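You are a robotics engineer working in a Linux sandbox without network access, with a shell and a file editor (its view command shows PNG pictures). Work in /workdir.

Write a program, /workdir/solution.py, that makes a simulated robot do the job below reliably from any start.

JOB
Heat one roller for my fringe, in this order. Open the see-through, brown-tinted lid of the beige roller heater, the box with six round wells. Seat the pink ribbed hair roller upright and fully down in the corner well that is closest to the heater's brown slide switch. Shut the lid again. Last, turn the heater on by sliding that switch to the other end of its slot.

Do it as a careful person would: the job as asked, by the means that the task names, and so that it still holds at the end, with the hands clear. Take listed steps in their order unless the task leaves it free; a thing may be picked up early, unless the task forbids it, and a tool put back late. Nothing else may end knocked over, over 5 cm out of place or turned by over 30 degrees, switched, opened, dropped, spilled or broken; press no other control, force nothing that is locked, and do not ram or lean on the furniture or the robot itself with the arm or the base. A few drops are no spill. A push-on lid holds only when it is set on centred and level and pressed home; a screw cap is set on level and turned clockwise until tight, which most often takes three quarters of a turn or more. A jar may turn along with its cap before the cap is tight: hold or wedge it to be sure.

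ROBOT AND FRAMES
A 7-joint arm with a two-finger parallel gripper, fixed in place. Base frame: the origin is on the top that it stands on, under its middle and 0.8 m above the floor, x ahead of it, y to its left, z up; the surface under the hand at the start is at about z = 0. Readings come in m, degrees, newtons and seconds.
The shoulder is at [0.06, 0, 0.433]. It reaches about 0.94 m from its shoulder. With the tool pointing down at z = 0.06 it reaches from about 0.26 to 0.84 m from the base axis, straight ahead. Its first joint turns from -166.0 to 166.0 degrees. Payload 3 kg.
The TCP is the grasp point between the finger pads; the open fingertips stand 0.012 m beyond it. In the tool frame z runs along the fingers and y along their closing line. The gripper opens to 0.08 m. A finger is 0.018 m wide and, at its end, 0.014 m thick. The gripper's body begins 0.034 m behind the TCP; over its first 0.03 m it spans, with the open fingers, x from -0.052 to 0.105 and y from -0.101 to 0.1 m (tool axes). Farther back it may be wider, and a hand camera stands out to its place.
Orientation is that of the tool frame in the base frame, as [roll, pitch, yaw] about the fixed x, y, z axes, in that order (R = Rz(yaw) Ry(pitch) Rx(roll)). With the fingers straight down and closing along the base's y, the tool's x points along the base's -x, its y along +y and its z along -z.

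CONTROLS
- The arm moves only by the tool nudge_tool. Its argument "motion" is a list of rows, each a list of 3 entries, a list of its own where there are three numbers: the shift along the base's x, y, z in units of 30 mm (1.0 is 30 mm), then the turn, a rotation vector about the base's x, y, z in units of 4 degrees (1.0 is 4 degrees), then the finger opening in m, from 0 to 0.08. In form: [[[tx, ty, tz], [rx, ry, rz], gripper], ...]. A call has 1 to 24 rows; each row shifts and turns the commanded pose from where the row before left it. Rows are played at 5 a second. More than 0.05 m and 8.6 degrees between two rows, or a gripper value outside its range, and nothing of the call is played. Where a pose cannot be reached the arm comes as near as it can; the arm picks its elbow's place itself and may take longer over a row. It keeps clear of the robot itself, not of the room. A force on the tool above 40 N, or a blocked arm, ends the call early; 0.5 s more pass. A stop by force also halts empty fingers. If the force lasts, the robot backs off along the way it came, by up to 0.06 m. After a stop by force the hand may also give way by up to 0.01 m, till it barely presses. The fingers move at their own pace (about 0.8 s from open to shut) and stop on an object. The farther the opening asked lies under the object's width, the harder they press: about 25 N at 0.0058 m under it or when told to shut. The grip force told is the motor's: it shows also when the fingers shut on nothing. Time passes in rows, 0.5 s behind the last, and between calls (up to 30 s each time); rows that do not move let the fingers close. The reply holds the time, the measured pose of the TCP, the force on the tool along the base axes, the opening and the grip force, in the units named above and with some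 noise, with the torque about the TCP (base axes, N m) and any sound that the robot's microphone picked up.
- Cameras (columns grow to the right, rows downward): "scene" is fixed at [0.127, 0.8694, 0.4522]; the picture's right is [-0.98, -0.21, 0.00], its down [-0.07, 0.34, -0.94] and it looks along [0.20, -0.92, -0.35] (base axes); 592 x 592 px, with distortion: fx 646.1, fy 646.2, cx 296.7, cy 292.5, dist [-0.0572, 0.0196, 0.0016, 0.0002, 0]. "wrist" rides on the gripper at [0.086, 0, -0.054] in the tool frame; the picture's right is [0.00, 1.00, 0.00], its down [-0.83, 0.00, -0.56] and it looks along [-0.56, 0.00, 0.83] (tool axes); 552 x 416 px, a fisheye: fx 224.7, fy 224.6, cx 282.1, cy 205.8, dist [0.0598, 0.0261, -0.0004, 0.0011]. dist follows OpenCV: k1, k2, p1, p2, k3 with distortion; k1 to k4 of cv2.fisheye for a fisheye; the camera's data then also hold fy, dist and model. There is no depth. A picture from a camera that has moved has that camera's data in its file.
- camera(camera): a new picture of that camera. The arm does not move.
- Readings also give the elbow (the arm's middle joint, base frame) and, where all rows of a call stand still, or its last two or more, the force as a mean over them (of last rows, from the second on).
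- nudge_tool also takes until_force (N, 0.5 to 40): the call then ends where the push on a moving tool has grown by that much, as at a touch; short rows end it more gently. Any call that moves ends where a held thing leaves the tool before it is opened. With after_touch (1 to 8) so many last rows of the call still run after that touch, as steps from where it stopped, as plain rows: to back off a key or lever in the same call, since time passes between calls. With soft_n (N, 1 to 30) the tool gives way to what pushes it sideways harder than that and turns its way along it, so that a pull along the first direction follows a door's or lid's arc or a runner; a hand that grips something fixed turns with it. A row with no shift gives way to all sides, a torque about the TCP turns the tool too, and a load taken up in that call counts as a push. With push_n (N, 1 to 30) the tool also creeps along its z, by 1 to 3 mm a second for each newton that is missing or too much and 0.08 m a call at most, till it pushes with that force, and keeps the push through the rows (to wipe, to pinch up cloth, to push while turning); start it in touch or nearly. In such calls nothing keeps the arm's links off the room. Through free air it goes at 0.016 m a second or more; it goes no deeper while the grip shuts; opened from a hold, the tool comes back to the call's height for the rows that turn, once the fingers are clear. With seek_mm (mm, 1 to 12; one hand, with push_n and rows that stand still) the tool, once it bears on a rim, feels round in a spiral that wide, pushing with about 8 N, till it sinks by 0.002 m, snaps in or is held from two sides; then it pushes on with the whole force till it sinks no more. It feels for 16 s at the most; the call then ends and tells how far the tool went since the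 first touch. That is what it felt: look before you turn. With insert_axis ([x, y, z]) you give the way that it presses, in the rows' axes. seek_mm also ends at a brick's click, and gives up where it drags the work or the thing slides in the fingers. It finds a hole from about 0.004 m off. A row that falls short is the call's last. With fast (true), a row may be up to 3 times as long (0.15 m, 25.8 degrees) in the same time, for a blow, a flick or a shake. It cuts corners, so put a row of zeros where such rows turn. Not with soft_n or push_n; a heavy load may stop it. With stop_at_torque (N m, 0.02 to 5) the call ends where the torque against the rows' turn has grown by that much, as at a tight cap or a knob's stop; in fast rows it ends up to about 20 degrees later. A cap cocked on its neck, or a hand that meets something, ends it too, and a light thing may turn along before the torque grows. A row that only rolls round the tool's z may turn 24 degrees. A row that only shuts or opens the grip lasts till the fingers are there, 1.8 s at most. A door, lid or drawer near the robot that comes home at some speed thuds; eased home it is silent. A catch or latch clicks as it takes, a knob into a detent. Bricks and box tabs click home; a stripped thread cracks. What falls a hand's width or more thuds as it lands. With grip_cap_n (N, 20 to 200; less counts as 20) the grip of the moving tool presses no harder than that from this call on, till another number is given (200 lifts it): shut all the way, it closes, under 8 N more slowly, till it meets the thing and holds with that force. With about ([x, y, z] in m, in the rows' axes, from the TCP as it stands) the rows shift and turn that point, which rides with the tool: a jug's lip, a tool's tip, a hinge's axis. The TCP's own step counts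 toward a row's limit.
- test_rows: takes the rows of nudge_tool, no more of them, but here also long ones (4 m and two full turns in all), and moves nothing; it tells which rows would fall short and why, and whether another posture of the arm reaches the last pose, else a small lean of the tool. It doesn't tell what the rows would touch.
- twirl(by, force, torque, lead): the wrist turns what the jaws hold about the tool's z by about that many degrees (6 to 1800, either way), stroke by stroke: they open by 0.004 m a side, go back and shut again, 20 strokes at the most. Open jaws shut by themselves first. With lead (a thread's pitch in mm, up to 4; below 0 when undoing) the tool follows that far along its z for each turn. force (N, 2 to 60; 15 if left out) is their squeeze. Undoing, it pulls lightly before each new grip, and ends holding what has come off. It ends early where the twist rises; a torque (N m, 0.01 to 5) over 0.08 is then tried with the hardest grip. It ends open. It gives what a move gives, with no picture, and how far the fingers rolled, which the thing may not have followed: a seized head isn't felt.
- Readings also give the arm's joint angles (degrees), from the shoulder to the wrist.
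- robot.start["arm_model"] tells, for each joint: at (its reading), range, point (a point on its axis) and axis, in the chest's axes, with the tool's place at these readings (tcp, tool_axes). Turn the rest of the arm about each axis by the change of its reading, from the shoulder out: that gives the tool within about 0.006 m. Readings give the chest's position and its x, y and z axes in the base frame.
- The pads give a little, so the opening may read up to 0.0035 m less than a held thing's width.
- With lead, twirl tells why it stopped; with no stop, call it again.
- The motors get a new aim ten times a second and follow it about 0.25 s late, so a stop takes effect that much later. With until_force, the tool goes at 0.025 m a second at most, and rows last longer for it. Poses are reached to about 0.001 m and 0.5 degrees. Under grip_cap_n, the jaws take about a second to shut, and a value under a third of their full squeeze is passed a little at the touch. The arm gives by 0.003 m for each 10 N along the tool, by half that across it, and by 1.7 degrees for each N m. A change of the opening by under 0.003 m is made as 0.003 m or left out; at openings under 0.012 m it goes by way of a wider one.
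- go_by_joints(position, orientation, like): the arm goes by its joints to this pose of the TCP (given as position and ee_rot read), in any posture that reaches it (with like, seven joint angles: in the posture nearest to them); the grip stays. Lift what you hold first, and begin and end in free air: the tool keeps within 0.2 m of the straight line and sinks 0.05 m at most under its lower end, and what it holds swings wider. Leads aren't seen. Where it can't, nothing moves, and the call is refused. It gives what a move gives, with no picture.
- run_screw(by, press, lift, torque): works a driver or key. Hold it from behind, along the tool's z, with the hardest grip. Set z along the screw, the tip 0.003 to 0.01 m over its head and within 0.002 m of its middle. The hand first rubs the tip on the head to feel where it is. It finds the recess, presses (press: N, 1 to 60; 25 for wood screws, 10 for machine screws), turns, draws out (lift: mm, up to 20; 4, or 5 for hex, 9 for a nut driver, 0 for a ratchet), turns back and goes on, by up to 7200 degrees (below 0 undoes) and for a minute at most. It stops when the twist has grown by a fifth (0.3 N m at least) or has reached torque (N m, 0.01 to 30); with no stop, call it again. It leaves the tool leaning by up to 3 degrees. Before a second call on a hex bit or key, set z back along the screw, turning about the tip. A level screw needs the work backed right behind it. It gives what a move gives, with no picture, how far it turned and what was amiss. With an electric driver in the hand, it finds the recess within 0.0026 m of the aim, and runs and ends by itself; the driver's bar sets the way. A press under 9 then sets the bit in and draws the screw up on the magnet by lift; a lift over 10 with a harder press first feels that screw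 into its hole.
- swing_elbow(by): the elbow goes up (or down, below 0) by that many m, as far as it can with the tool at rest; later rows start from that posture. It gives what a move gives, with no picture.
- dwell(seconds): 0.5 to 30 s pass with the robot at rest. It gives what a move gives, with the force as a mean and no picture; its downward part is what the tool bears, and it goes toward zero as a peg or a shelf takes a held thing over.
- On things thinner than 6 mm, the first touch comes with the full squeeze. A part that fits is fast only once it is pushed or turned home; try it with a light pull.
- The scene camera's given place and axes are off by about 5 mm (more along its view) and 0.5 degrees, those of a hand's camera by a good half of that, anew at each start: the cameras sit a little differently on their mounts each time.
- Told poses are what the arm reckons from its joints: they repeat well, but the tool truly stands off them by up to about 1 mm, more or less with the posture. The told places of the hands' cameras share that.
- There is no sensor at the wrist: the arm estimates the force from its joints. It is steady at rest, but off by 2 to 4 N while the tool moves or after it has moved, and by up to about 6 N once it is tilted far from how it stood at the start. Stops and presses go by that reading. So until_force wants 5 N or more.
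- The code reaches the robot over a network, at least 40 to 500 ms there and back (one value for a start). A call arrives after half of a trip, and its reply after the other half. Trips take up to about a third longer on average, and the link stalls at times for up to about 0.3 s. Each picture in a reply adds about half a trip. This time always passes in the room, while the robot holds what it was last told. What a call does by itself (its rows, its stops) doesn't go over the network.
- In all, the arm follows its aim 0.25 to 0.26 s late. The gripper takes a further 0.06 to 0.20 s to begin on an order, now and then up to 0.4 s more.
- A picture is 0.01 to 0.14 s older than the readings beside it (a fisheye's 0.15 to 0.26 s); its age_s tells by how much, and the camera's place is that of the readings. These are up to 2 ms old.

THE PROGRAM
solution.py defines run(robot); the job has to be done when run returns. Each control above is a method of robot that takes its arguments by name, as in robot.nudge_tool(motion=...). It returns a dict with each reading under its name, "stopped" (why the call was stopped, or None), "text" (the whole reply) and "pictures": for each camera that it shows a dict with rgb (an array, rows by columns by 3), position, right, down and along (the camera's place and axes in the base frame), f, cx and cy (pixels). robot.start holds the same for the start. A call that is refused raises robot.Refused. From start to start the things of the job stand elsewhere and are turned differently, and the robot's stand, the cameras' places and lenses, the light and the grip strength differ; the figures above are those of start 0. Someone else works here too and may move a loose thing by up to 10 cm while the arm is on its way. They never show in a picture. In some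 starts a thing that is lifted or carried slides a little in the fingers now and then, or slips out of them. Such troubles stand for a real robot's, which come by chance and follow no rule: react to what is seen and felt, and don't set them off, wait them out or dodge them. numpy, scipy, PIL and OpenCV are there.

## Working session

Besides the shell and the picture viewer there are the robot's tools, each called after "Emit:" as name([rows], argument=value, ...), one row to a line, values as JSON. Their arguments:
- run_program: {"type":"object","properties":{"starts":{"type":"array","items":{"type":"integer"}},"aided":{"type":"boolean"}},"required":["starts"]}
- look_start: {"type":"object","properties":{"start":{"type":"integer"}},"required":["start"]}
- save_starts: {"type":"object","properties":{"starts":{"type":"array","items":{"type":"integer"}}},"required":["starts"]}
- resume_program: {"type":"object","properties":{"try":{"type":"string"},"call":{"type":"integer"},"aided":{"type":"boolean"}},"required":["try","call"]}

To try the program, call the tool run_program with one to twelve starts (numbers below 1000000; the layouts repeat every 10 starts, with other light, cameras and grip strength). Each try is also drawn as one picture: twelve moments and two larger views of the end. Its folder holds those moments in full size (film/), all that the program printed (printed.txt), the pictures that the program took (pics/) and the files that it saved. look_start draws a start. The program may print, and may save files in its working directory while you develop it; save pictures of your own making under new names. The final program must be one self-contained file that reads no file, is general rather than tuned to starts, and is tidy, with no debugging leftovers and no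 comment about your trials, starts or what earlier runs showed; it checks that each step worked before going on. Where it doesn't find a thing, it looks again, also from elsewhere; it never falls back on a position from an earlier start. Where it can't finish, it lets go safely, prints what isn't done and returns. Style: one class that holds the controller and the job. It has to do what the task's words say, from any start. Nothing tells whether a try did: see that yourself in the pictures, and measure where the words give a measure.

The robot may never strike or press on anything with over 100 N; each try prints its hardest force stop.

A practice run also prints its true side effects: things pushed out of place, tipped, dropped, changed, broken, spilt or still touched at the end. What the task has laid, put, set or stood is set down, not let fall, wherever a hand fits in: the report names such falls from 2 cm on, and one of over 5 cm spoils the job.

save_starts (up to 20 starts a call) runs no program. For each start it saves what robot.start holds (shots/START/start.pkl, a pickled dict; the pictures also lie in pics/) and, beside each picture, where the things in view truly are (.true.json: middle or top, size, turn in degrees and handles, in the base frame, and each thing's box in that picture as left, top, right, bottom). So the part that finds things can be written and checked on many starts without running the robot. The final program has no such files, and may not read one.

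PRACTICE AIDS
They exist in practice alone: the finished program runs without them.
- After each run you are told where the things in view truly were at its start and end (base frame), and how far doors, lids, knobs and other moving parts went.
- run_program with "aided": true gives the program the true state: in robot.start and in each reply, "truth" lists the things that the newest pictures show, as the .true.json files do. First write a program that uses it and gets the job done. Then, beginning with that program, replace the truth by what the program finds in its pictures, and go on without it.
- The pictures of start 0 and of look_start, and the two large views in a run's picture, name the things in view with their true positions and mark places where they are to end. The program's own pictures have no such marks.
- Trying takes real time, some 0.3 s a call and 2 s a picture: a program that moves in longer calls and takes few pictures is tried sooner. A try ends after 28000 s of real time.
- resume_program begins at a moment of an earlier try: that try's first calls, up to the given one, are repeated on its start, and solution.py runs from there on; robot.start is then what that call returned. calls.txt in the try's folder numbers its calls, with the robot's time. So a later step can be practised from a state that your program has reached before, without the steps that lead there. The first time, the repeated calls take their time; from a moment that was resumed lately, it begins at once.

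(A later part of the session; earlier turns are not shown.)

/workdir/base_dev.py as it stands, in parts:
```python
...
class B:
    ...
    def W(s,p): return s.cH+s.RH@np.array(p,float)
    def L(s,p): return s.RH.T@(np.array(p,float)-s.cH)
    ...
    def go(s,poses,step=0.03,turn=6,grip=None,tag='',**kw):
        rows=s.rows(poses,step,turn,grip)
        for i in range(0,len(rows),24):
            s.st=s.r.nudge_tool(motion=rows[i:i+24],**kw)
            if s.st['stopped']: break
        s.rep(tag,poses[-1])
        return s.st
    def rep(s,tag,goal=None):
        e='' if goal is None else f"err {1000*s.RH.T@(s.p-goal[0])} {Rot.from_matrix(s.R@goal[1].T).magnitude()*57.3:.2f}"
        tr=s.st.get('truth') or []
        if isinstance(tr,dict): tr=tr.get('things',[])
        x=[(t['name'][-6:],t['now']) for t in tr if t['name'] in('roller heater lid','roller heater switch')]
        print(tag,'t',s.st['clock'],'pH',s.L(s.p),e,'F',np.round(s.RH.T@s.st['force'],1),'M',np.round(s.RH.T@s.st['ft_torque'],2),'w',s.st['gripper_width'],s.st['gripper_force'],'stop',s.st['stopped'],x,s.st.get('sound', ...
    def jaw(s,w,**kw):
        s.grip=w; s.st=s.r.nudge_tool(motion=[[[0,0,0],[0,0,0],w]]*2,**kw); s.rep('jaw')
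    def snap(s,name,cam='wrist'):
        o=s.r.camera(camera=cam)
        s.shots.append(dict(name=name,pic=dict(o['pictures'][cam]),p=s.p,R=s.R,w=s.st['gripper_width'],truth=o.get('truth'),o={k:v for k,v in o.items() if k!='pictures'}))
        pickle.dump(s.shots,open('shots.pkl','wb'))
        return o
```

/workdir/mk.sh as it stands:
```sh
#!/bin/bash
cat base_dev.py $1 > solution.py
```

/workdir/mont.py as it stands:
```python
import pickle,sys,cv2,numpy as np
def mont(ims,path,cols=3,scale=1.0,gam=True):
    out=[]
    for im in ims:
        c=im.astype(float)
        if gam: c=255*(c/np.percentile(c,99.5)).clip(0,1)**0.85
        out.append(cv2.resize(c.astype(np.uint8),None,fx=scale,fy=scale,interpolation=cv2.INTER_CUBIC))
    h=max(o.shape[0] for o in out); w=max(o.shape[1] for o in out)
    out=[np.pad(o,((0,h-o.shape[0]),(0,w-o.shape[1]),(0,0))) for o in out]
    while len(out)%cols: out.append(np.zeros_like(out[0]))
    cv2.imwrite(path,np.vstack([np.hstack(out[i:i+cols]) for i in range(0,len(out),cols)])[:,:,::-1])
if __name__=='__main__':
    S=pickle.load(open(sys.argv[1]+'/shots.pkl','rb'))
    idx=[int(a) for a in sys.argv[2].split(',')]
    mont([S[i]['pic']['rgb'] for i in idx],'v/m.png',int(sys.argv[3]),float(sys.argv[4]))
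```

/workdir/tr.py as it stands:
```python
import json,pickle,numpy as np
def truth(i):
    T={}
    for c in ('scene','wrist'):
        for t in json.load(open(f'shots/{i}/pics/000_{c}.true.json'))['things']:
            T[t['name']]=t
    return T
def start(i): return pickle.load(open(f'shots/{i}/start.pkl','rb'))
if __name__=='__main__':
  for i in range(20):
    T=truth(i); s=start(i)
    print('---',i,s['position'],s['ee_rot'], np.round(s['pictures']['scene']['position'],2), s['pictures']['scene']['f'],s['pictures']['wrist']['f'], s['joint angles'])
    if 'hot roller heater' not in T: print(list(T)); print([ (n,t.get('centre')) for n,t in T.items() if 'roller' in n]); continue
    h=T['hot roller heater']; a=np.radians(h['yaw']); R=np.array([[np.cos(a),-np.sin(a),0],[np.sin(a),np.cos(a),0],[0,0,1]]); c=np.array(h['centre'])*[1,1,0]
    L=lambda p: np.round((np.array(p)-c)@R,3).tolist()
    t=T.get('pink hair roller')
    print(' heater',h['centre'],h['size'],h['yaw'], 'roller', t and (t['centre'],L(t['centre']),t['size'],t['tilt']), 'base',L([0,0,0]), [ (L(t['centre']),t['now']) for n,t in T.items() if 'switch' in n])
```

View /workdir/v/m.png

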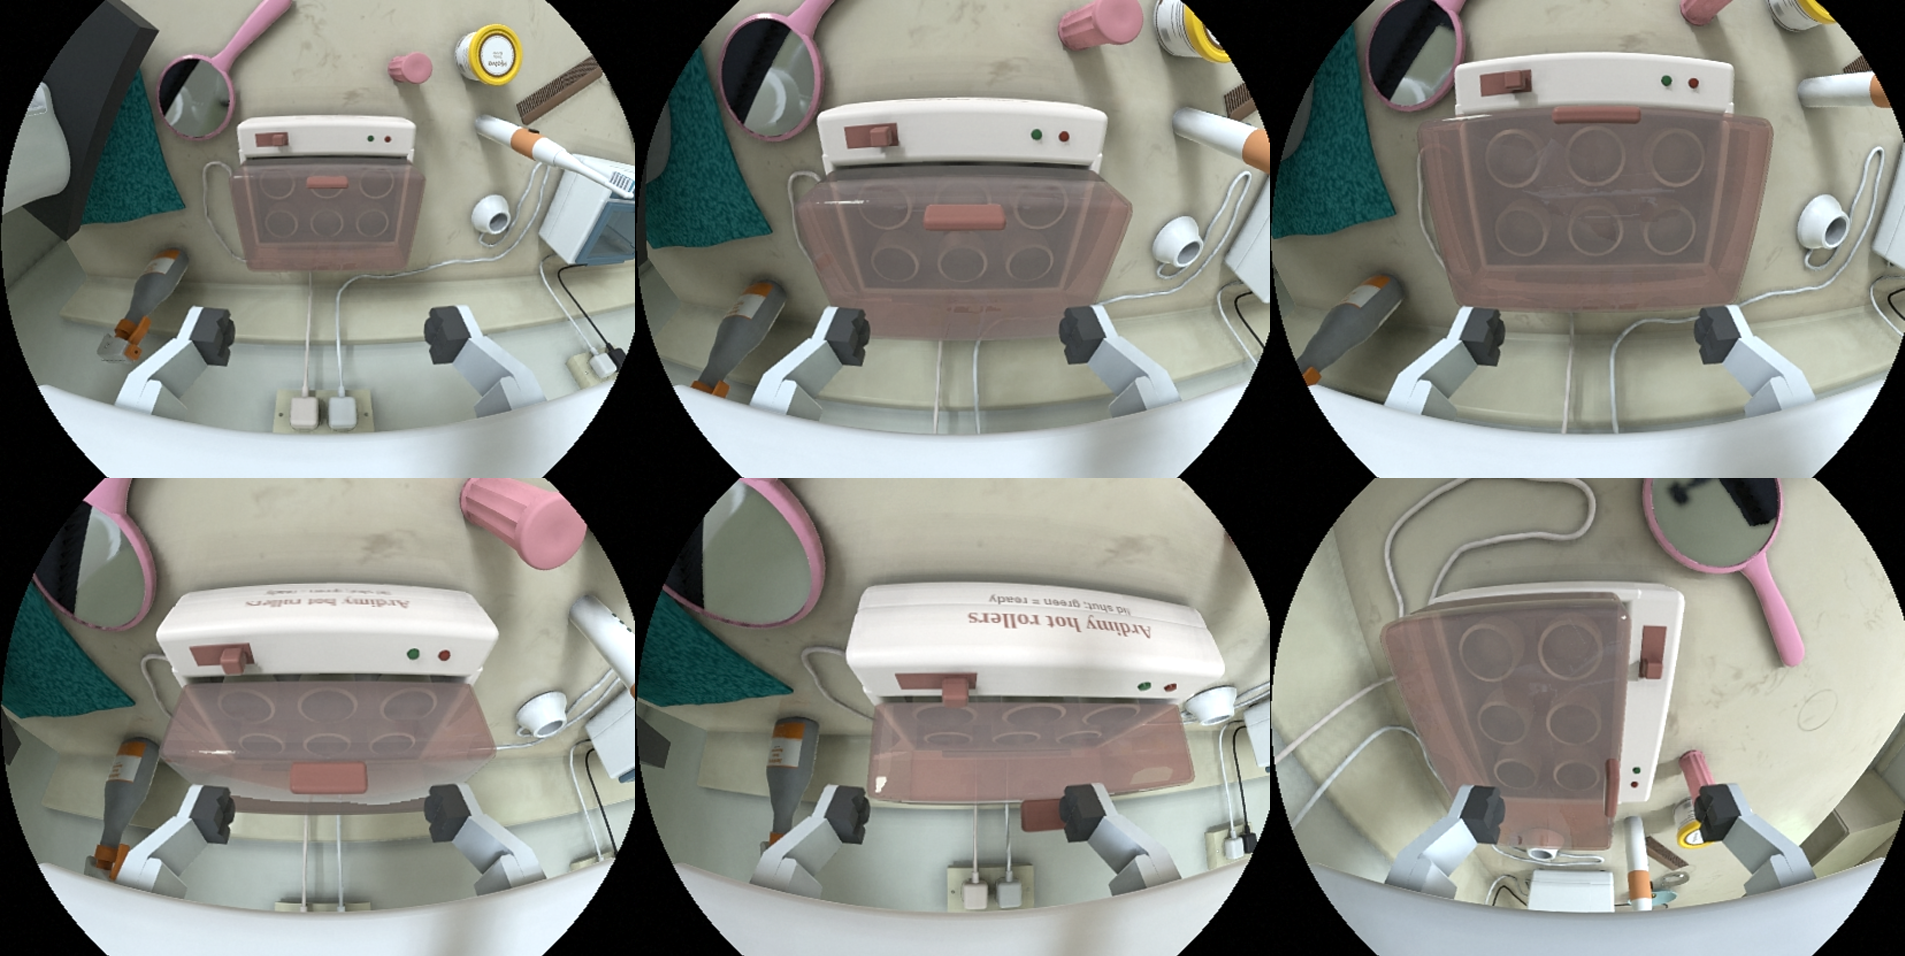

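```bash
cd /workdir; cat > kin.py <<'E'
import numpy as np
from scipy.spatial.transform import Rotation as Rot
from scipy.optimize import least_squares
from tr import start
np.set_printoptions(precision=3,suppress=True,linewidth=200)
s0=start(0); M=s0['arm_model']
AT=np.array(M['at']); RNG=np.array(M['range']); PT=np.array(M['point'])+s0['chest position']; AX=np.array(M['axis']); AX/=np.linalg.norm(AX,axis=1)[:,None]
TCP=np.array(M['tcp'])+s0['chest position']; TA=np.array(M['tool_axes']).T
def fk(q,full=False):
    R=np.eye(3); t=np.zeros(3); pts=[]; axs=[]
    for i in range(7):
        pts.append(R@PT[i]+t); axs.append(R@AX[i])
        r=Rot.from_rotvec(AX[i]*np.radians(q[i]-AT[i])).as_matrix()
        t=t+R@(PT[i]-r@PT[i]); R=R@r
    if full: return R@TCP+t,R@TA,np.array(pts),np.array(axs)
    return R@TCP+t,R@TA
def ik(p,R,q0,fix3=None):
    def f(q):
        a,A=fk(q); r=np.r_[(a-p)*1000,Rot.from_matrix(A@R.T).as_rotvec()*200]
        return np.r_[r,(q[0]-fix3) if fix3 is not None else 0]
    o=least_squares(f,np.clip(q0,RNG[:,0]+.1,RNG[:,1]-.1),bounds=(RNG[:,0],RNG[:,1]),max_nfev=60)
    return o.x,np.abs(o.fun).max()
RH=Rot.from_euler('z',-135,degrees=True).as_matrix()
def Rt(tilt=0,yaw=0,side=0):
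    R0=np.array([[0,-1,0],[-1,0,0],[0,0,-1.]]).T
    return RH@Rot.from_euler('z',yaw,degrees=True).as_matrix()@Rot.from_euler('x',tilt,degrees=True).as_matrix()@Rot.from_euler('y',side,degrees=True).as_matrix()@R0
def scan(c,pH,R):
    p=np.array([c[0],c[1],0])+RH@pH; az=np.degrees(np.arctan2(p[1],p[0]-0.06)); best=[]
    for d in range(-60,100,15):
        got=None
        for j7 in (60,-60,-150):
            q,e=ik(p,R,np.array([az+d,20,-d,150,0,20,j7]),az+d)
            if e<0.5: got=q;break
        if got is not None:
            m=np.minimum(q-RNG[:,0],RNG[:,1]-q).min(); el=RH.T@(fk(q,True)[2][3]-[c[0],c[1],0])
            best.append((m,d,q,el))
    return best
if __name__=='__main__':
    print(fk([119.6, 38.6, -54.8, 160.1, -7.1, 10.1, 119.6])[0], RH@[0.0499,-0.0799,0.1205]+[.4117,.1963,0])
    for c in ([0.412,0.196],[0.376,0.232]):
      for name,pH,R in (('tab0',[0,-.038,.125],Rt(0)),('tab0 t20',[0,-.038,.125],Rt(20)),('tab90 t20',[0,.154,.19],Rt(20)),('well',[.062,-.011,.085],Rt(0)),('sw t30',[.06,-.07,.07],Rt(30)),('sw t30 rev',[.06,-.07,.07],Rt(-30,180))):
        print(c,name)
        for m,d,q,el in scan(c,pH,R): print('   ',round(m),d,np.round(q),el)
E
time python3 kin.py
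```

```text
[0.319 0.218 0.121] [0.32  0.218 0.12 ]
[0.412, 0.196] tab0
    7 -30 [  4.  22.  21. 151. -44.  11. 112.] [ 0.225 -0.009  0.698]
    21 -15 [ 19.  20.   9. 153. -25.   8.  98.] [ 0.216 -0.043  0.703]
    20 0 [ 34.  19.  -0. 154.   0.   6.  79.] [ 0.209 -0.077  0.704]
    21 15 [ 49.  20.  -9. 153.  25.   8.  61.] [ 0.203 -0.111  0.703]
    23 30 [ 64.  22. -21. 151.  44.  11.  47.] [ 0.2   -0.146  0.698]
    25 45 [ 79.  26. -33. 149.  58.  16.  37.] [ 0.199 -0.185  0.689]
    26 60 [ 94.  32. -46. 148.  70.  24.  30.] [ 0.202 -0.236  0.67 ]
    27 75 [109.  45. -60. 147.  82.  38.  25.] [ 0.214 -0.308  0.626]
    25 90 [124.  74. -71. 146.  97.  66.  24.] [ 0.254 -0.402  0.495]
[0.412, 0.196] tab0 t20
    1 -60 [ -26.   37.   56.  147.  -89.   48. -208.] [0.248 0.079 0.66 ]
    0 -45 [ -11.   27.   42.  147.  -83.   37. -209.] [0.23  0.022 0.686]
    4 15 [ 49.  36.   4. 127. 129. -29. -35.] [ 0.135 -0.136  0.639]
    8 30 [ 64.  38. -15. 123. 153. -25. -58.] [ 0.138 -0.176  0.633]
    19 60 [ 94.  31. -44. 155.  16.   5.  84.] [ 0.204 -0.237  0.672]
    24 75 [109.  43. -50. 150.  59.  15.  52.] [ 0.221 -0.311  0.63 ]
    27 90 [124.  61. -60. 147.  80.  33.  40.] [ 0.263 -0.388  0.552]
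[0.412, 0.196] tab90 t20
    1 -45 [-34.  20.  43. 142. -73.  30. 118.] [0.302 0.04  0.71 ]
    4 -30 [-19.  16.  28. 143. -68.  25. 115.] [0.284 0.015 0.716]
    6 -15 [ -4.  15.  13. 143. -63.  21. 113.] [ 0.271 -0.004  0.719]
    10 0 [ 11.  14.  -2. 144. -58.  18. 109.] [ 0.26 -0.02  0.72]
    13 15 [ 26.  14. -16. 145. -52.  16. 106.] [ 0.249 -0.037  0.719]
    19 30 [ 41.  16. -30. 146. -44.  13. 100.] [ 0.237 -0.057  0.718]
    26 45 [ 56.  19. -43. 148. -29.  10.  89.] [ 0.222 -0.084  0.713]
    25 60 [ 71.  24. -52. 149.   2.   8.  65.] [ 0.202 -0.128  0.701]
    29 75 [ 86.  36. -59. 145.  50.  15.  30.] [ 0.173 -0.201  0.662]
    33 90 [101.  64. -72. 141.  81.  39.  13.] [ 0.157 -0.31   0.55 ]
[0.412, 0.196] well
    7 -30 [ -2.  41.  41. 142. 100. -26. -25.] [0.175 0.038 0.631]
    16 -15 [ 13.  36.  25. 137. 122. -17. -45.] [ 0.16  -0.01   0.645]
    14 0 [ 28.  26.   4. 160.  15.  -6.  61.] [ 0.184 -0.054  0.682]
    21 15 [ 43.  27.  -1. 153.  71.   0.  16.] [ 0.169 -0.102  0.676]
    23 30 [ 58.  29. -14. 151.  81.   7.  10.] [ 0.167 -0.141  0.672]
    24 45 [ 73.  32. -27. 150.  87.  14.   8.] [ 0.168 -0.184  0.663]
    24 60 [ 88.  38. -41. 150.  91.  23.   7.] [ 0.174 -0.237  0.645]
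    23 75 [103.  48. -53. 151.  97.  37.   9.] [ 0.19  -0.304  0.606]
    22 90 [118.  68. -62. 152. 104.  57.  13.] [ 0.229 -0.383  0.517]
[0.412, 0.196] sw t30
    19 -60 [ -22.   53.   56.  151. -106.   71. -190.] [0.216 0.121 0.587]
    22 -45 [  -7.   40.   44.  150. -100.   56. -187.] [0.189 0.05  0.637]
    23 -30 [   8.   33.   32.  150.  -96.   46. -186.] [ 0.177 -0.005  0.659]
    24 -15 [  23.   30.   18.  149.  -92.   39. -185.] [ 0.17  -0.05   0.669]
    24 0 [  38.   28.    4.  149.  -89.   32. -185.] [ 0.167 -0.09   0.673]
    24 15 [  53.   28.   -9.  150.  -86.   26. -185.] [ 0.166 -0.128  0.672]
    4 30 [ 68.  46.   0. 137. 108. -29.   6.] [ 0.126 -0.222  0.593]
    12 45 [ 83.  48. -15. 132. 132. -21. -16.] [ 0.146 -0.272  0.583]
    0 60 [  98.   41.  -46.  155.  -48.    1. -209.] [ 0.188 -0.275  0.632]
    21 75 [113.  51. -36. 153.  60.   5.  67.] [ 0.235 -0.359  0.58 ]
    24 90 [128.  62. -44. 150.  81.  20.  55.] [ 0.293 -0.409  0.527]
[0.412, 0.196] sw t30 rev
    23 -60 [ -22.   53.   56.  151. -106.   71.  -10.] [0.216 0.121 0.587]
    24 -45 [  -7.   40.   44.  150. -100.   56.   -7.] [0.189 0.05  0.637]
    24 -30 [  8.  33.  32. 150. -96.  46.  -6.] [ 0.177 -0.005  0.659]
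    24 -15 [ 23.  30.  18. 150. -92.  39.  -5.] [ 0.17  -0.05   0.669]
    25 0 [ 38.  28.   4. 149. -89.  32.  -5.] [ 0.167 -0.09   0.673]
    24 15 [ 53.  28.  -9. 150. -86.  26.  -5.] [ 0.166 -0.128  0.672]
    24 30 [ 68.  30. -23. 150. -81.  19.  -7.] [ 0.167 -0.169  0.667]
    23 45 [ 83.  35. -36. 151. -72.  11. -11.] [ 0.173 -0.217  0.655]
    19 60 [ 98.  41. -46. 155. -46.   1. -30.] [ 0.189 -0.276  0.632]
    21 75 [ 113.   51.  -36.  153.   61.    5. -113.] [ 0.235 -0.359  0.58 ]
    24 90 [ 128.   62.  -44.  150.   81.   20. -125.] [ 0.293 -0.409  0.527]
[0.376, 0.232] tab0
    0 -30 [ 12.  21.  20. 152. -44.  10. 119.] [0.215 0.018 0.699]
    13 -15 [ 27.  19.   9. 154. -26.   7. 106.] [ 0.211 -0.015  0.704]
    19 0 [ 42.  19.  -0. 155.   0.   6.  87.] [ 0.208 -0.05   0.706]
    20 15 [ 57.  19.  -9. 154.  26.   7.  68.] [ 0.207 -0.084  0.704]
    22 30 [ 72.  21. -20. 152.  45.  10.  54.] [ 0.208 -0.118  0.699]
    24 45 [ 87.  25. -33. 150.  59.  16.  44.] [ 0.212 -0.157  0.69 ]
    25 60 [102.  31. -46. 149.  70.  23.  37.] [ 0.221 -0.206  0.673]
    26 75 [117.  44. -59. 148.  82.  37.  32.] [ 0.242 -0.275  0.631]
    27 90 [132.  72. -71. 147.  96.  64.  31.] [ 0.293 -0.363  0.507]
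[0.376, 0.232] tab0 t20
    6 -60 [ -18.   37.   57.  147.  -86.   49. -203.] [0.225 0.11  0.66 ]
    5 -45 [  -3.   27.   43.  147.  -79.   38. -204.] [0.214 0.05  0.687]
    2 -30 [  12.   22.   28.  148.  -74.   32. -207.] [0.209 0.01  0.698]
    0 -15 [  27.   20.   14.  148.  -69.   27. -209.] [ 0.207 -0.021  0.702]
    2 15 [ 57.  37.   3. 125. 135. -31. -34.] [ 0.137 -0.117  0.635]
    5 30 [ 72.  39. -16. 122. 159. -27. -56.] [ 0.145 -0.157  0.629]
    20 60 [102.  30. -45. 154.  11.   9.  94.] [ 0.224 -0.204  0.676]
    24 75 [117.  42. -51. 150.  53.  17.  64.] [ 0.249 -0.276  0.635]
    27 90 [132.  60. -61. 147.  76.  35.  50.] [ 0.299 -0.349  0.556]
[0.376, 0.232] tab90 t20
    1 -15 [  1.  12.  13. 147. -63.  22. 118.] [0.271 0.025 0.726]
    3 0 [ 16.  11.  -1. 148. -59.  20. 116.] [0.264 0.011 0.727]
    6 15 [ 31.  12. -16. 149. -55.  18. 113.] [ 0.256 -0.004  0.727]
    10 30 [ 46.  13. -30. 149. -49.  15. 109.] [ 0.248 -0.021  0.726]
    17 45 [ 61.  15. -44. 151. -39.  12. 102.] [ 0.238 -0.043  0.723]
    22 60 [ 76.  19. -55. 152. -18.   9.  87.] [ 0.225 -0.079  0.715]
    23 75 [ 91.  30. -60. 151.  31.  11.  50.] [ 0.203 -0.148  0.688]
    28 90 [106.  53. -69. 146.  72.  30.  23.] [ 0.19  -0.258  0.601]
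[0.376, 0.232] well
    8 -30 [  7.  40.  41. 145.  96. -25. -11.] [0.158 0.053 0.636]
    17 -15 [ 22.  35.  27. 141. 115. -16. -27.] [0.152 0.002 0.651]
    12 0 [ 37.  25.  -0. 162.  -0.  -8.  82.] [ 0.18  -0.029  0.683]
    21 15 [ 52.  27.   0. 153.  79.  -0.  18.] [ 0.171 -0.085  0.676]
    22 30 [ 67.  28. -13. 152.  86.   6.  14.] [ 0.175 -0.123  0.673]
    22 45 [ 82.  31. -27. 152.  90.  13.  13.] [ 0.184 -0.165  0.665]
    22 60 [ 97.  37. -40. 152.  94.  22.  14.] [ 0.197 -0.214  0.649]
    22 75 [112.  47. -52. 152.  98.  35.  16.] [ 0.223 -0.277  0.612]
    21 90 [127.  65. -61. 153. 104.  55.  20.] [ 0.272 -0.349  0.531]
[0.376, 0.232] sw t30
    24 -60 [ -13.   54.   56.  149. -101.   73. -185.] [0.18  0.144 0.581]
    25 -45 [   2.   41.   45.  149.  -94.   57. -183.] [0.165 0.069 0.634]
    25 -30 [  17.   34.   32.  149.  -89.   47. -183.] [0.162 0.012 0.658]
    25 -15 [  32.   30.   18.  149.  -84.   39. -184.] [ 0.163 -0.033  0.668]
    24 0 [  47.   28.    5.  149.  -80.   32. -185.] [ 0.166 -0.073  0.672]
    22 15 [  62.   28.   -9.  150.  -75.   26. -187.] [ 0.171 -0.111  0.672]
    3 30 [ 77.  47.  -2. 130. 125. -30.  -5.] [ 0.141 -0.209  0.586]
    8 45 [ 92.  51. -21. 125. 156. -24. -35.] [ 0.166 -0.254  0.573]
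    21 75 [122.  50. -39. 153.  48.  10.  84.] [ 0.273 -0.322  0.589]
    24 90 [137.  62. -46. 150.  74.  24.  68.] [ 0.338 -0.367  0.53 ]
[0.376, 0.232] sw t30 rev
    25 -60 [ -13.   54.   56.  149. -101.   73.   -5.] [0.18  0.144 0.581]
    25 -45 [  2.  41.  45. 149. -94.  57.  -3.] [0.165 0.069 0.634]
    25 -30 [ 17.  34.  32. 149. -89.  47.  -3.] [0.162 0.012 0.658]
    25 -15 [ 32.  30.  18. 149. -85.  39.  -4.] [ 0.163 -0.033  0.668]
    25 0 [ 47.  28.   4. 149. -80.  32.  -5.] [ 0.166 -0.073  0.672]
    24 15 [ 62.  28.  -9. 150. -75.  26.  -7.] [ 0.171 -0.111  0.672]
    24 30 [ 77.  30. -23. 150. -68.  20. -10.] [ 0.18  -0.151  0.668]
    22 45 [ 92.  34. -35. 152. -56.  12. -19.] [ 0.194 -0.198  0.657]
    18 60 [107.  40. -41. 156. -21.   5. -45.] [ 0.221 -0.254  0.636]
    21 75 [122.  50. -39. 153.  48.  10. -96.] [ 0.273 -0.322  0.589]
    24 90 [ 137.   62.  -46.  150.   74.   24. -112.] [ 0.338 -0.367  0.53 ]
real	0m7.126s
user	0m7.048s
sys	0m0.096s
```

```bash
cd /workdir; python3 -c "
import pickle
from mont import mont
S=pickle.load(open('runs/002_start1/shots.pkl','rb'))
from tr import start
ims=[S[10]['pic']['rgb'][0:300,0:300], start(2)['pictures']['scene']['rgb'][0:190,60:250].repeat(3,0).repeat(3,1)[::2,::2], start(8)['pictures']['scene']['rgb'][0:150,70:370], start(6)['pictures']['scene']['rgb'][0:230,380:592], S[11]['pic']['rgb'][200:400,150:420], S[12]['pic']['rgb'][200:400,150:420]]
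mont(ims,'v/m.png',3,2)
"
```

```text
(no output)
```

View /workdir/v/m.png

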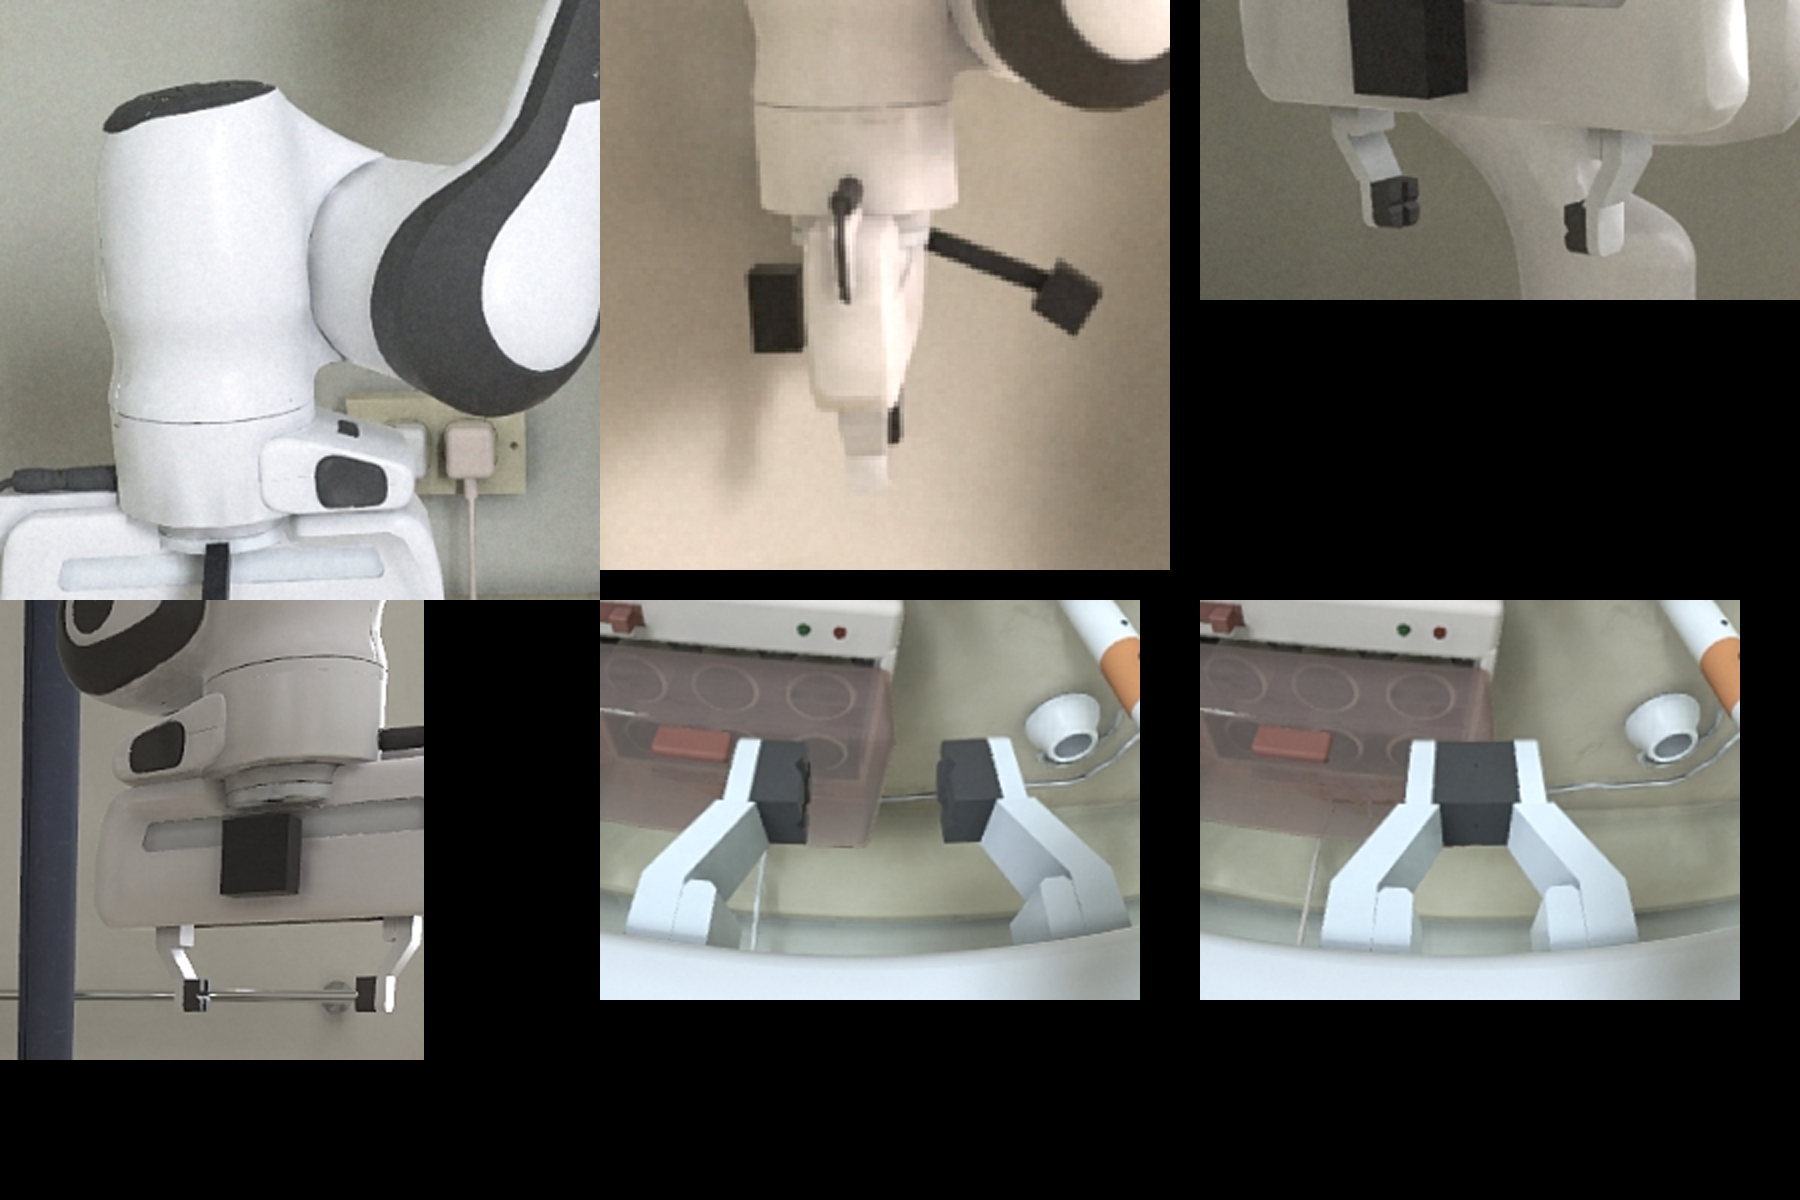

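```bash
cd /workdir; cat >> base_dev.py <<'E'
from scipy.optimize import least_squares
class Arm:
    def __init__(s,st):
        M=st['arm_model']; c=np.array(st['chest position'])
        s.at=np.array(M['at']); s.rng=np.array(M['range']); s.pt=np.array(M['point'])+c; s.ax=np.array(M['axis']); s.ax/=np.linalg.norm(s.ax,axis=1)[:,None]
        s.tcp=np.array(M['tcp'])+c; s.ta=np.array(M['tool_axes']).T
    def fk(s,q):
        R=np.eye(3); t=np.zeros(3); rs=Rot.from_rotvec(s.ax*np.radians(q-s.at)[:,None]).as_matrix()
        for i in range(7):
            t=t+R@(s.pt[i]-rs[i]@s.pt[i]); R=R@rs[i]
        return R@s.tcp+t,R@s.ta
    def ik(s,p,R,d):
        az=np.degrees(np.arctan2(p[1],p[0]-0.06))
        def f(q):
            a,A=s.fk(q); return np.r_[(a-p)*1000,Rot.from_matrix(A@R.T).as_rotvec()*200,q[0]-az-d]
        o=least_squares(f,np.array([az+d,25,-d*.8,145,60,25,20.]),bounds=(s.rng[:,0],s.rng[:,1]),max_nfev=40)
        return o.x,np.abs(o.fun).max()
def joints(b,p,R,d):
    A=Arm(b.r.start0); q,e=A.ik(p,R,d); q0=np.array(b.st['joint angles'])
    print('like',np.round(q),e,'path',[np.round(b.L(A.fk(q0+(q-q0)*u)[0]),2).tolist() for u in (0,.25,.5,.75,1)])
    b.st=b.r.go_by_joints(position=list(p),orientation=list(Rot.from_matrix(R).as_euler('xyz',degrees=True)),like=list(q)); b.rep('joints',(p,R))
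E
cat > e2.py <<'E'
def run(robot):
    b=B(robot); robot.start0=robot.start
    b.go([(b.W([0,-0.10,0.33]),b.Rt())],tag='a')
    joints(b,b.W([0,-0.10,0.33]),b.Rt(),60)
    piv=np.array([0,0.091,0.058]); g=np.array([0,-0.038,0.125])
    def pose(th,al):
        R=b.Rt(al); p=piv+Rot.from_euler('x',-th,degrees=True).apply(g-piv)
        return b.W(p)-R[:,2]*0.003,R
    p,R=pose(0,0)
    b.go([(p+[0,0,0.03],R)],tag='above',grip=0.06); b.snap('above')
    b.go([(p,R)],tag='at',until_force=8); b.snap('at')
    b.jaw(0.0,grip_cap_n=30); b.snap('grip')
    for th in (1,2,4,6,10,15,20,30,40,50,60,70,80,85):
        b.go([pose(th,max(0,th-40)/3)],step=0.006,tag=f'th{th}'); b.snap(f'th{th}')
        if b.st['stopped']: break
    b.jaw(0.06); print(b.st['text']); b.snap('rel'); b.snap('rel','scene')
    b.go([(b.p-b.R[:,2]*0.04,b.R)],tag='back'); b.snap('back')
    b.go([(b.W([0.03,0.0,0.25]),b.Rt())],tag='look'); b.snap('look')
    b.go([(b.W([0.06,-0.01,0.15]),b.Rt())],tag='look'); b.snap('look2'); b.snap('end','scene')
E
./mk.sh e2.py
```

```text
(no output)
```

Emit:
run_program(starts=[8], aided=true)

```text
start 8: the program ran to its end; ended at 43 s after 46 calls; force stops 0; side effects: none; picture: runs/003_start8/film.png
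truly, at the start (base frame, m): roller heater lid middle [0.425, 0.183, 0.097], turned to -0.0 degrees (shut 0.0, open 100.0); pink hair roller middle [0.334, 0.342, 0.035], turned -50.0 degrees; front right roller well top [0.36, 0.161, 0.03], turned -135.0 degrees; roller heater switch middle [0.326, 0.206, 0.062], slid to 0.0 (shut 0.0, open 0.018); hot roller heater plug middle [0.546, 0.02, 0.24], turned -135.0 degrees; toothbrush charger plug middle [0.58, 0.054, 0.24], turned -135.0 degrees; small spray bottle trigger middle [0.328, -0.089, 0.18], turned to -0.0 degrees (shut 0.0, open 20.0); toothbrush head middle [0.508, 0.418, 0.193], turned -135.0 degrees; hot roller heater middle [0.412, 0.196, 0.028], turned -135.0 degrees; hot roller heater cord middle [0.421, 0.039, 0.031]; electric toothbrush middle [0.509, 0.417, 0.084], turned -135.0 degrees; small spray bottle middle [0.315, -0.117, 0.112], turned -115.0 degrees
truly, at the end (base frame, m): roller heater lid middle [0.499, 0.11, 0.133], turned to 85.1 degrees (shut 0.0, open 100.0); pink hair roller middle [0.334, 0.342, 0.035], turned -50.0 degrees; front right roller well top [0.36, 0.16, 0.03], turned -135.0 degrees; roller heater switch middle [0.326, 0.206, 0.062], slid to 0.0 (shut 0.0, open 0.018); hot roller heater middle [0.412, 0.196, 0.028], turned -135.0 degrees; hot roller heater cord middle [0.421, 0.039, 0.031]; hand mirror middle [0.206, 0.218, 0.006], turned -93.0 degrees; hot roller heater plug middle [0.546, 0.02, 0.24], turned -135.0 degrees; small spray bottle trigger middle [0.328, -0.089, 0.18], turned to -0.0 degrees (shut 0.0, open 20.0); small spray bottle middle [0.315, -0.117, 0.112], turned -115.0 degrees; toothbrush head middle [0.508, 0.418, 0.193], turned -135.0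 degrees; electric toothbrush middle [0.509, 0.417, 0.084], turned -135.0 degrees; body butter jar middle [0.424, 0.46, 0.025], turned -125.0 degrees; toothbrush charger cord middle [0.665, 0.269, 0.025]; toothbrush charger middle [0.65, 0.354, 0.017], turned -135.0 degrees; face cloth middle [0.071, -0.023, 0.003], its own corners [[0.05, 0.198, 0.003], [-0.142, -0.035, 0.003], [0.089, -0.233, 0.003], [0.281, 0.001, 0.003]], 100% lying open
truly, parts that move: roller heater lid turns from 0 (shut) to 100 (open) degrees: -0 at the start, -0 to 85.1 on the way, 85.1 at the end; roller heater switch slides from 0 (shut) to 18 (open) mm: 0 at the start, 0 to 0 on the way, 0 at the end; small spray bottle trigger turns from 0 (shut) to 20 (open) degrees: -0 at the start, -0 to -0 on the way, -0 at the end; toothbrush button slides from 0 (shut) to 2 (open) mm: -0 at the start, -0 to -0 on the way, -0 at the end
[('er lid', 40.2), ('switch', 0.0)]  [85.7, 13.5, -55.5, 152.2, 29.7, 22.9, 48.1]
th50 t 27.2 pH [-0.      0.06    0.2035] err [-0.      0.7978  0.6186] 0.19 F [ 6.  -7.4 18.7] M [-0.06 -0.48  0.26] w 0.0398 26.1 stop None [('er lid', 50.3), ('switch', 0.0)]  [89.0, 15.3, -60.9, 151.6, 27.1, 22.2, 48.7]
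th60 t 29.4 pH [-0.      0.0855  0.2059] err [-0.      1.3091 -0.297 ] 0.12 F [ 6.5 -3.5 16.1] M [-0.25 -0.39  0.3 ] w 0.0399 26.6 stop None [('er lid', 60.4), ('switch', 0.0)]  [87.6, 17.5, -61.7, 150.7, 26.4, 20.8, 47.8]
th70 t 31.2 pH [-0.0005  0.1095  0.2045] err [-0.495   0.1376 -0.5901] 0.39 F [ 5.4  0.3 12.1] M [-0.29 -0.6   0.2 ] w 0.0398 26.3 stop None [('er lid', 70.1), ('switch', 0.0)]  [85.1, 20.7, -60.7, 149.6, 26.4, 18.8, 46.7]
th80 t 33.1 pH [-0.0004  0.1339  0.1986] err [-0.3536  0.0317 -0.9938] 0.17 F [1.5 1.1 8.6] M [-0.26 -0.43  0.14] w 0.0399 26.6 stop None [('er lid', 80.1), ('switch', 0.0)]  [80.0, 23.6, -57.0, 148.3, 27.8, 15.5, 44.4]
th85 t 34.7 pH [-0.0005  0.1452  0.1944] err [-0.495  -0.4904 -0.8463] 0.30 F [ 0.4 -0.5  6.5] M [-0.16 -0.61  0.03] w 0.0398 26.7 stop None [('er lid', 85.0), ('switch', 0.0)]  [77.2, 25.2, -54.9, 147.7, 28.5, 13.4, 43.5]
jaw t 37.3 pH [-0.0006  0.1456  0.1941]  F [ 0.8 -0.8  2. ] M [ 0.03 -0.13  0.11] w 0.0598 0.0 stop None [('er lid', 85.1), ('switch', 0.0)]  [77.2, 25.3, -54.7, 147.8, 28.7, 12.9, 43.3]
clock: 37.3
position: [0.515, 0.0938, 0.1941]
ee_rot: [179.5, 15.2, 135.0]
force: [-1.2, 0.0, 2.0]
mean force: [-1.22, 0.04, 2.03]
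ft_torque: [-0.11, 0.07, 0.11]
gripper_width: 0.0598
gripper_force: 0.0
joint angles: [77.2, 25.3, -54.7, 147.8, 28.7, 12.9, 43.3]
elbow: [0.1649, 0.1589, 0.698]
joints allow a turn about the tool's z of: [100.0, -310.0]
chest position: [0.0001, 0.0001, 0.4329]
chest axes: [[1.0, 0.0, 0.0], [0.0, 1.0, 0.0], [0.0, 0.0, 1.0]]
back t 38.9 pH [0.0015 0.1341 0.2312] err [ 1.7015 -1.0387 -1.4992] 0.42 F [ 0.6  0.9 -0.2] M [-0.27  0.04 -0.02] w 0.0598 0.1 stop None [('er lid', 85.1), ('switch', 0.0)]  [94.2, 22.2, -71.9, 150.3, 22.7, 17.7, 48.6]
look t 40.9 pH [0.0293 0.0008 0.2505] err [-0.6551  0.8439  0.5   ] 0.37 F [-0.3  2.7 -0.6] M [-0.27 -0.08 -0.09] w 0.0598 0.0 stop None [('er lid', 85.1), ('switch', 0.0)]  [144.6, 20.8, -109.7, 158.8, 36.6, 33.8, 47.4]
look t 42.9 pH [ 0.06   -0.0094  0.1495] err [-0.0373  0.5908 -0.5   ] 0.14 F [-1.3  0.8  0.7] M [-0.23 -0.06  0.17] w 0.0598 0.1 stop None [('er lid', 85.1), ('switch', 0.0)]  [82.0, 15.7, -40.8, 160.4, 53.5, 12.6, 34.3]
```

```bash
cd /workdir; head -17 runs/003_start8/printed.txt | sed "s/('switch', 0.0)//; s/stop None//"; python3 mont.py runs/003_start8 2,9,13,17,20,21,18,22 3 1.1
```

```text
a t 2.2 pH [ 0.0008 -0.1008  0.3299] err [ 0.7778 -0.8381 -0.1   ] 0.14 F [-0.6  0.1  1.7] M [-0.04 -0.06  0.07] w 0.08 0.0  [('er lid', -0.0), ]  [23.1, -20.3, 21.6, 155.3, 10.4, 44.2, 81.0]
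like [104. -37. -62. 153. -41.  55. 119.] 2.220446049250313e-13 path [[0.0, -0.1, 0.33], [-0.0, -0.1, 0.37], [-0.0, -0.09, 0.39], [-0.0, -0.09, 0.37], [-0.0, -0.1, 0.33]]
joints t 5.2 pH [-0.0005 -0.1006  0.3304] err [-0.495  -0.5552  0.4   ] 0.25 F [0.4 1.8 0.7] M [-0.03  0.01  0.22] w 0.08 0.1  [('er lid', -0.0), ]  [94.2, -29.6, -52.7, 153.8, -31.0, 49.5, 112.0]
above t 7.5 pH [ 0.0003 -0.0376  0.1573] err [ 0.2828  0.448  -0.7   ] 0.24 F [-0.1 -0.5  1.3] M [-0.08  0.06 -0.04] w 0.06 0.1  [('er lid', -0.0), ]  [85.6, 18.8, -41.7, 153.1, 44.3, 17.6, 47.5]
at t 9.6 pH [ 0.0004 -0.0374  0.1281] err [0.4243 0.5894 0.1   ] 0.33 F [ 0.1 -1.3  1.3] M [ 0.01 -0.04  0.06] w 0.06 0.0  [('er lid', -0.0), ]  [77.1, 23.9, -31.5, 150.2, 54.7, 15.4, 39.0]
jaw t 12.3 pH [ 0.0001 -0.0376  0.1282]  F [-0.1 -0.7  1.5] M [-0.02 -0.54 -0.1 ] w 0.0398 25.7  [('er lid', 0.0), ]  [77.1, 23.9, -31.5, 150.2, 54.7, 15.3, 39.0]
th1 t 13.5 pH [-0.0001 -0.0368  0.1301] err [-0.0707  0.0368 -0.1412] 0.00 F [-1.6  1.1 -1.9] M [-0.17 -0.25 -0.05] w 0.0398 26.4  [('er lid', 0.7), ('switch', -0.0)]  [77.8, 23.7, -32.3, 150.4, 53.7, 15.4, 40.0]
th2 t 14.6 pH [ 0.0002 -0.0356  0.132 ] err [ 0.2121 -0.0597 -0.4612] 0.10 F [-1.9  1.1 -2.7] M [-0.3  -0.45  0.  ] w 0.0398 26.3  [('er lid', 1.7), ]  [78.1, 23.3, -33.0, 150.6, 53.0, 15.7, 40.4]
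th4 t 15.8 pH [-0.     -0.0333  0.1369] err [-0.     -0.2973  0.0646] 0.10 F [ 2.3  1.6 -2.4] M [-0.16  0.56  0.11] w 0.0399 27.1  [('er lid', 3.8), ]  [78.9, 22.5, -34.4, 151.0, 51.3, 16.2, 41.4]
th6 t 16.9 pH [ 0.0001 -0.0307  0.1417] err [ 0.0707 -0.4032  0.5829] 0.32 F [ 2.5  1.4 -3.4] M [-0.23  0.17 -0.06] w 0.0399 26.8  [('er lid', 5.9), ]  [79.3, 21.6, -35.6, 151.3, 50.0, 16.6, 41.7]
th10 t 18.3 pH [ 0.0002 -0.025   0.1498] err [ 0.2121 -0.6305  0.4173] 0.51 F [ 3.1 -4.8 -0.2] M [-0.28  0.28  0.02] w 0.0399 26.6  [('er lid', 9.8), ]  [80.4, 20.1, -38.2, 151.9, 47.2, 17.5, 43.0]
th15 t 19.8 pH [ 0.0001 -0.017   0.1598] err [ 0.0707 -0.7116  0.6953] 0.30 F [ 1.4 -5.4  0.4] M [-0.05 -0.66 -0.1 ] w 0.0399 26.6  [('er lid', 14.7), ]  [82.9, 18.7, -42.2, 152.6, 43.0, 17.9, 45.7]
th20 t 21.4 pH [-0.0001 -0.0081  0.1684] err [-0.0707 -0.7607  0.32  ] 0.30 F [ 2.5 -8.1  5.3] M [-0.36 -0.47  0.05] w 0.0399 27.1  [('er lid', 19.7), ]  [84.3, 17.3, -45.5, 152.9, 39.6, 18.9, 47.0]
th30 t 23.3 pH [0.0001 0.0131 0.1846] err [0.1414 0.2941 1.0763] 0.45 F [ 5.4 -8.5  7.6] M [-0.27  0.04 -0.05] w 0.0399 26.9  [('er lid', 30.1), ]  [85.2, 14.7, -51.2, 152.8, 34.0, 21.3, 47.6]
th40 t 25.3 pH [-0.0001  0.0358  0.1963] err [-0.0707  0.5279  1.0554] 0.14 F [ 8.3 -9.3 14.7] M [-0.12 -0.16  0.05] w 0.0399 26.9  [('er lid', 40.2), ]  [85.7, 13.5, -55.5, 152.2, 29.7, 22.9, 48.1]
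th50 t 27.2 pH [-0.      0.06    0.2035] err [-0.      0.7978  0.6186] 0.19 F [ 6.  -7.4 18.7] M [-0.06 -0.48  0.26] w 0.0398 26.1  [('er lid', 50.3), ]  [89.0, 15.3, -60.9, 151.6, 27.1, 22.2, 48.7]
th60 t 29.4 pH [-0.      0.0855  0.2059] err [-0.      1.3091 -0.297 ] 0.12 F [ 6.5 -3.5 16.1] M [-0.25 -0.39  0.3 ] w 0.0399 26.6  [('er lid', 60.4), ]  [87.6, 17.5, -61.7, 150.7, 26.4, 20.8, 47.8]
```

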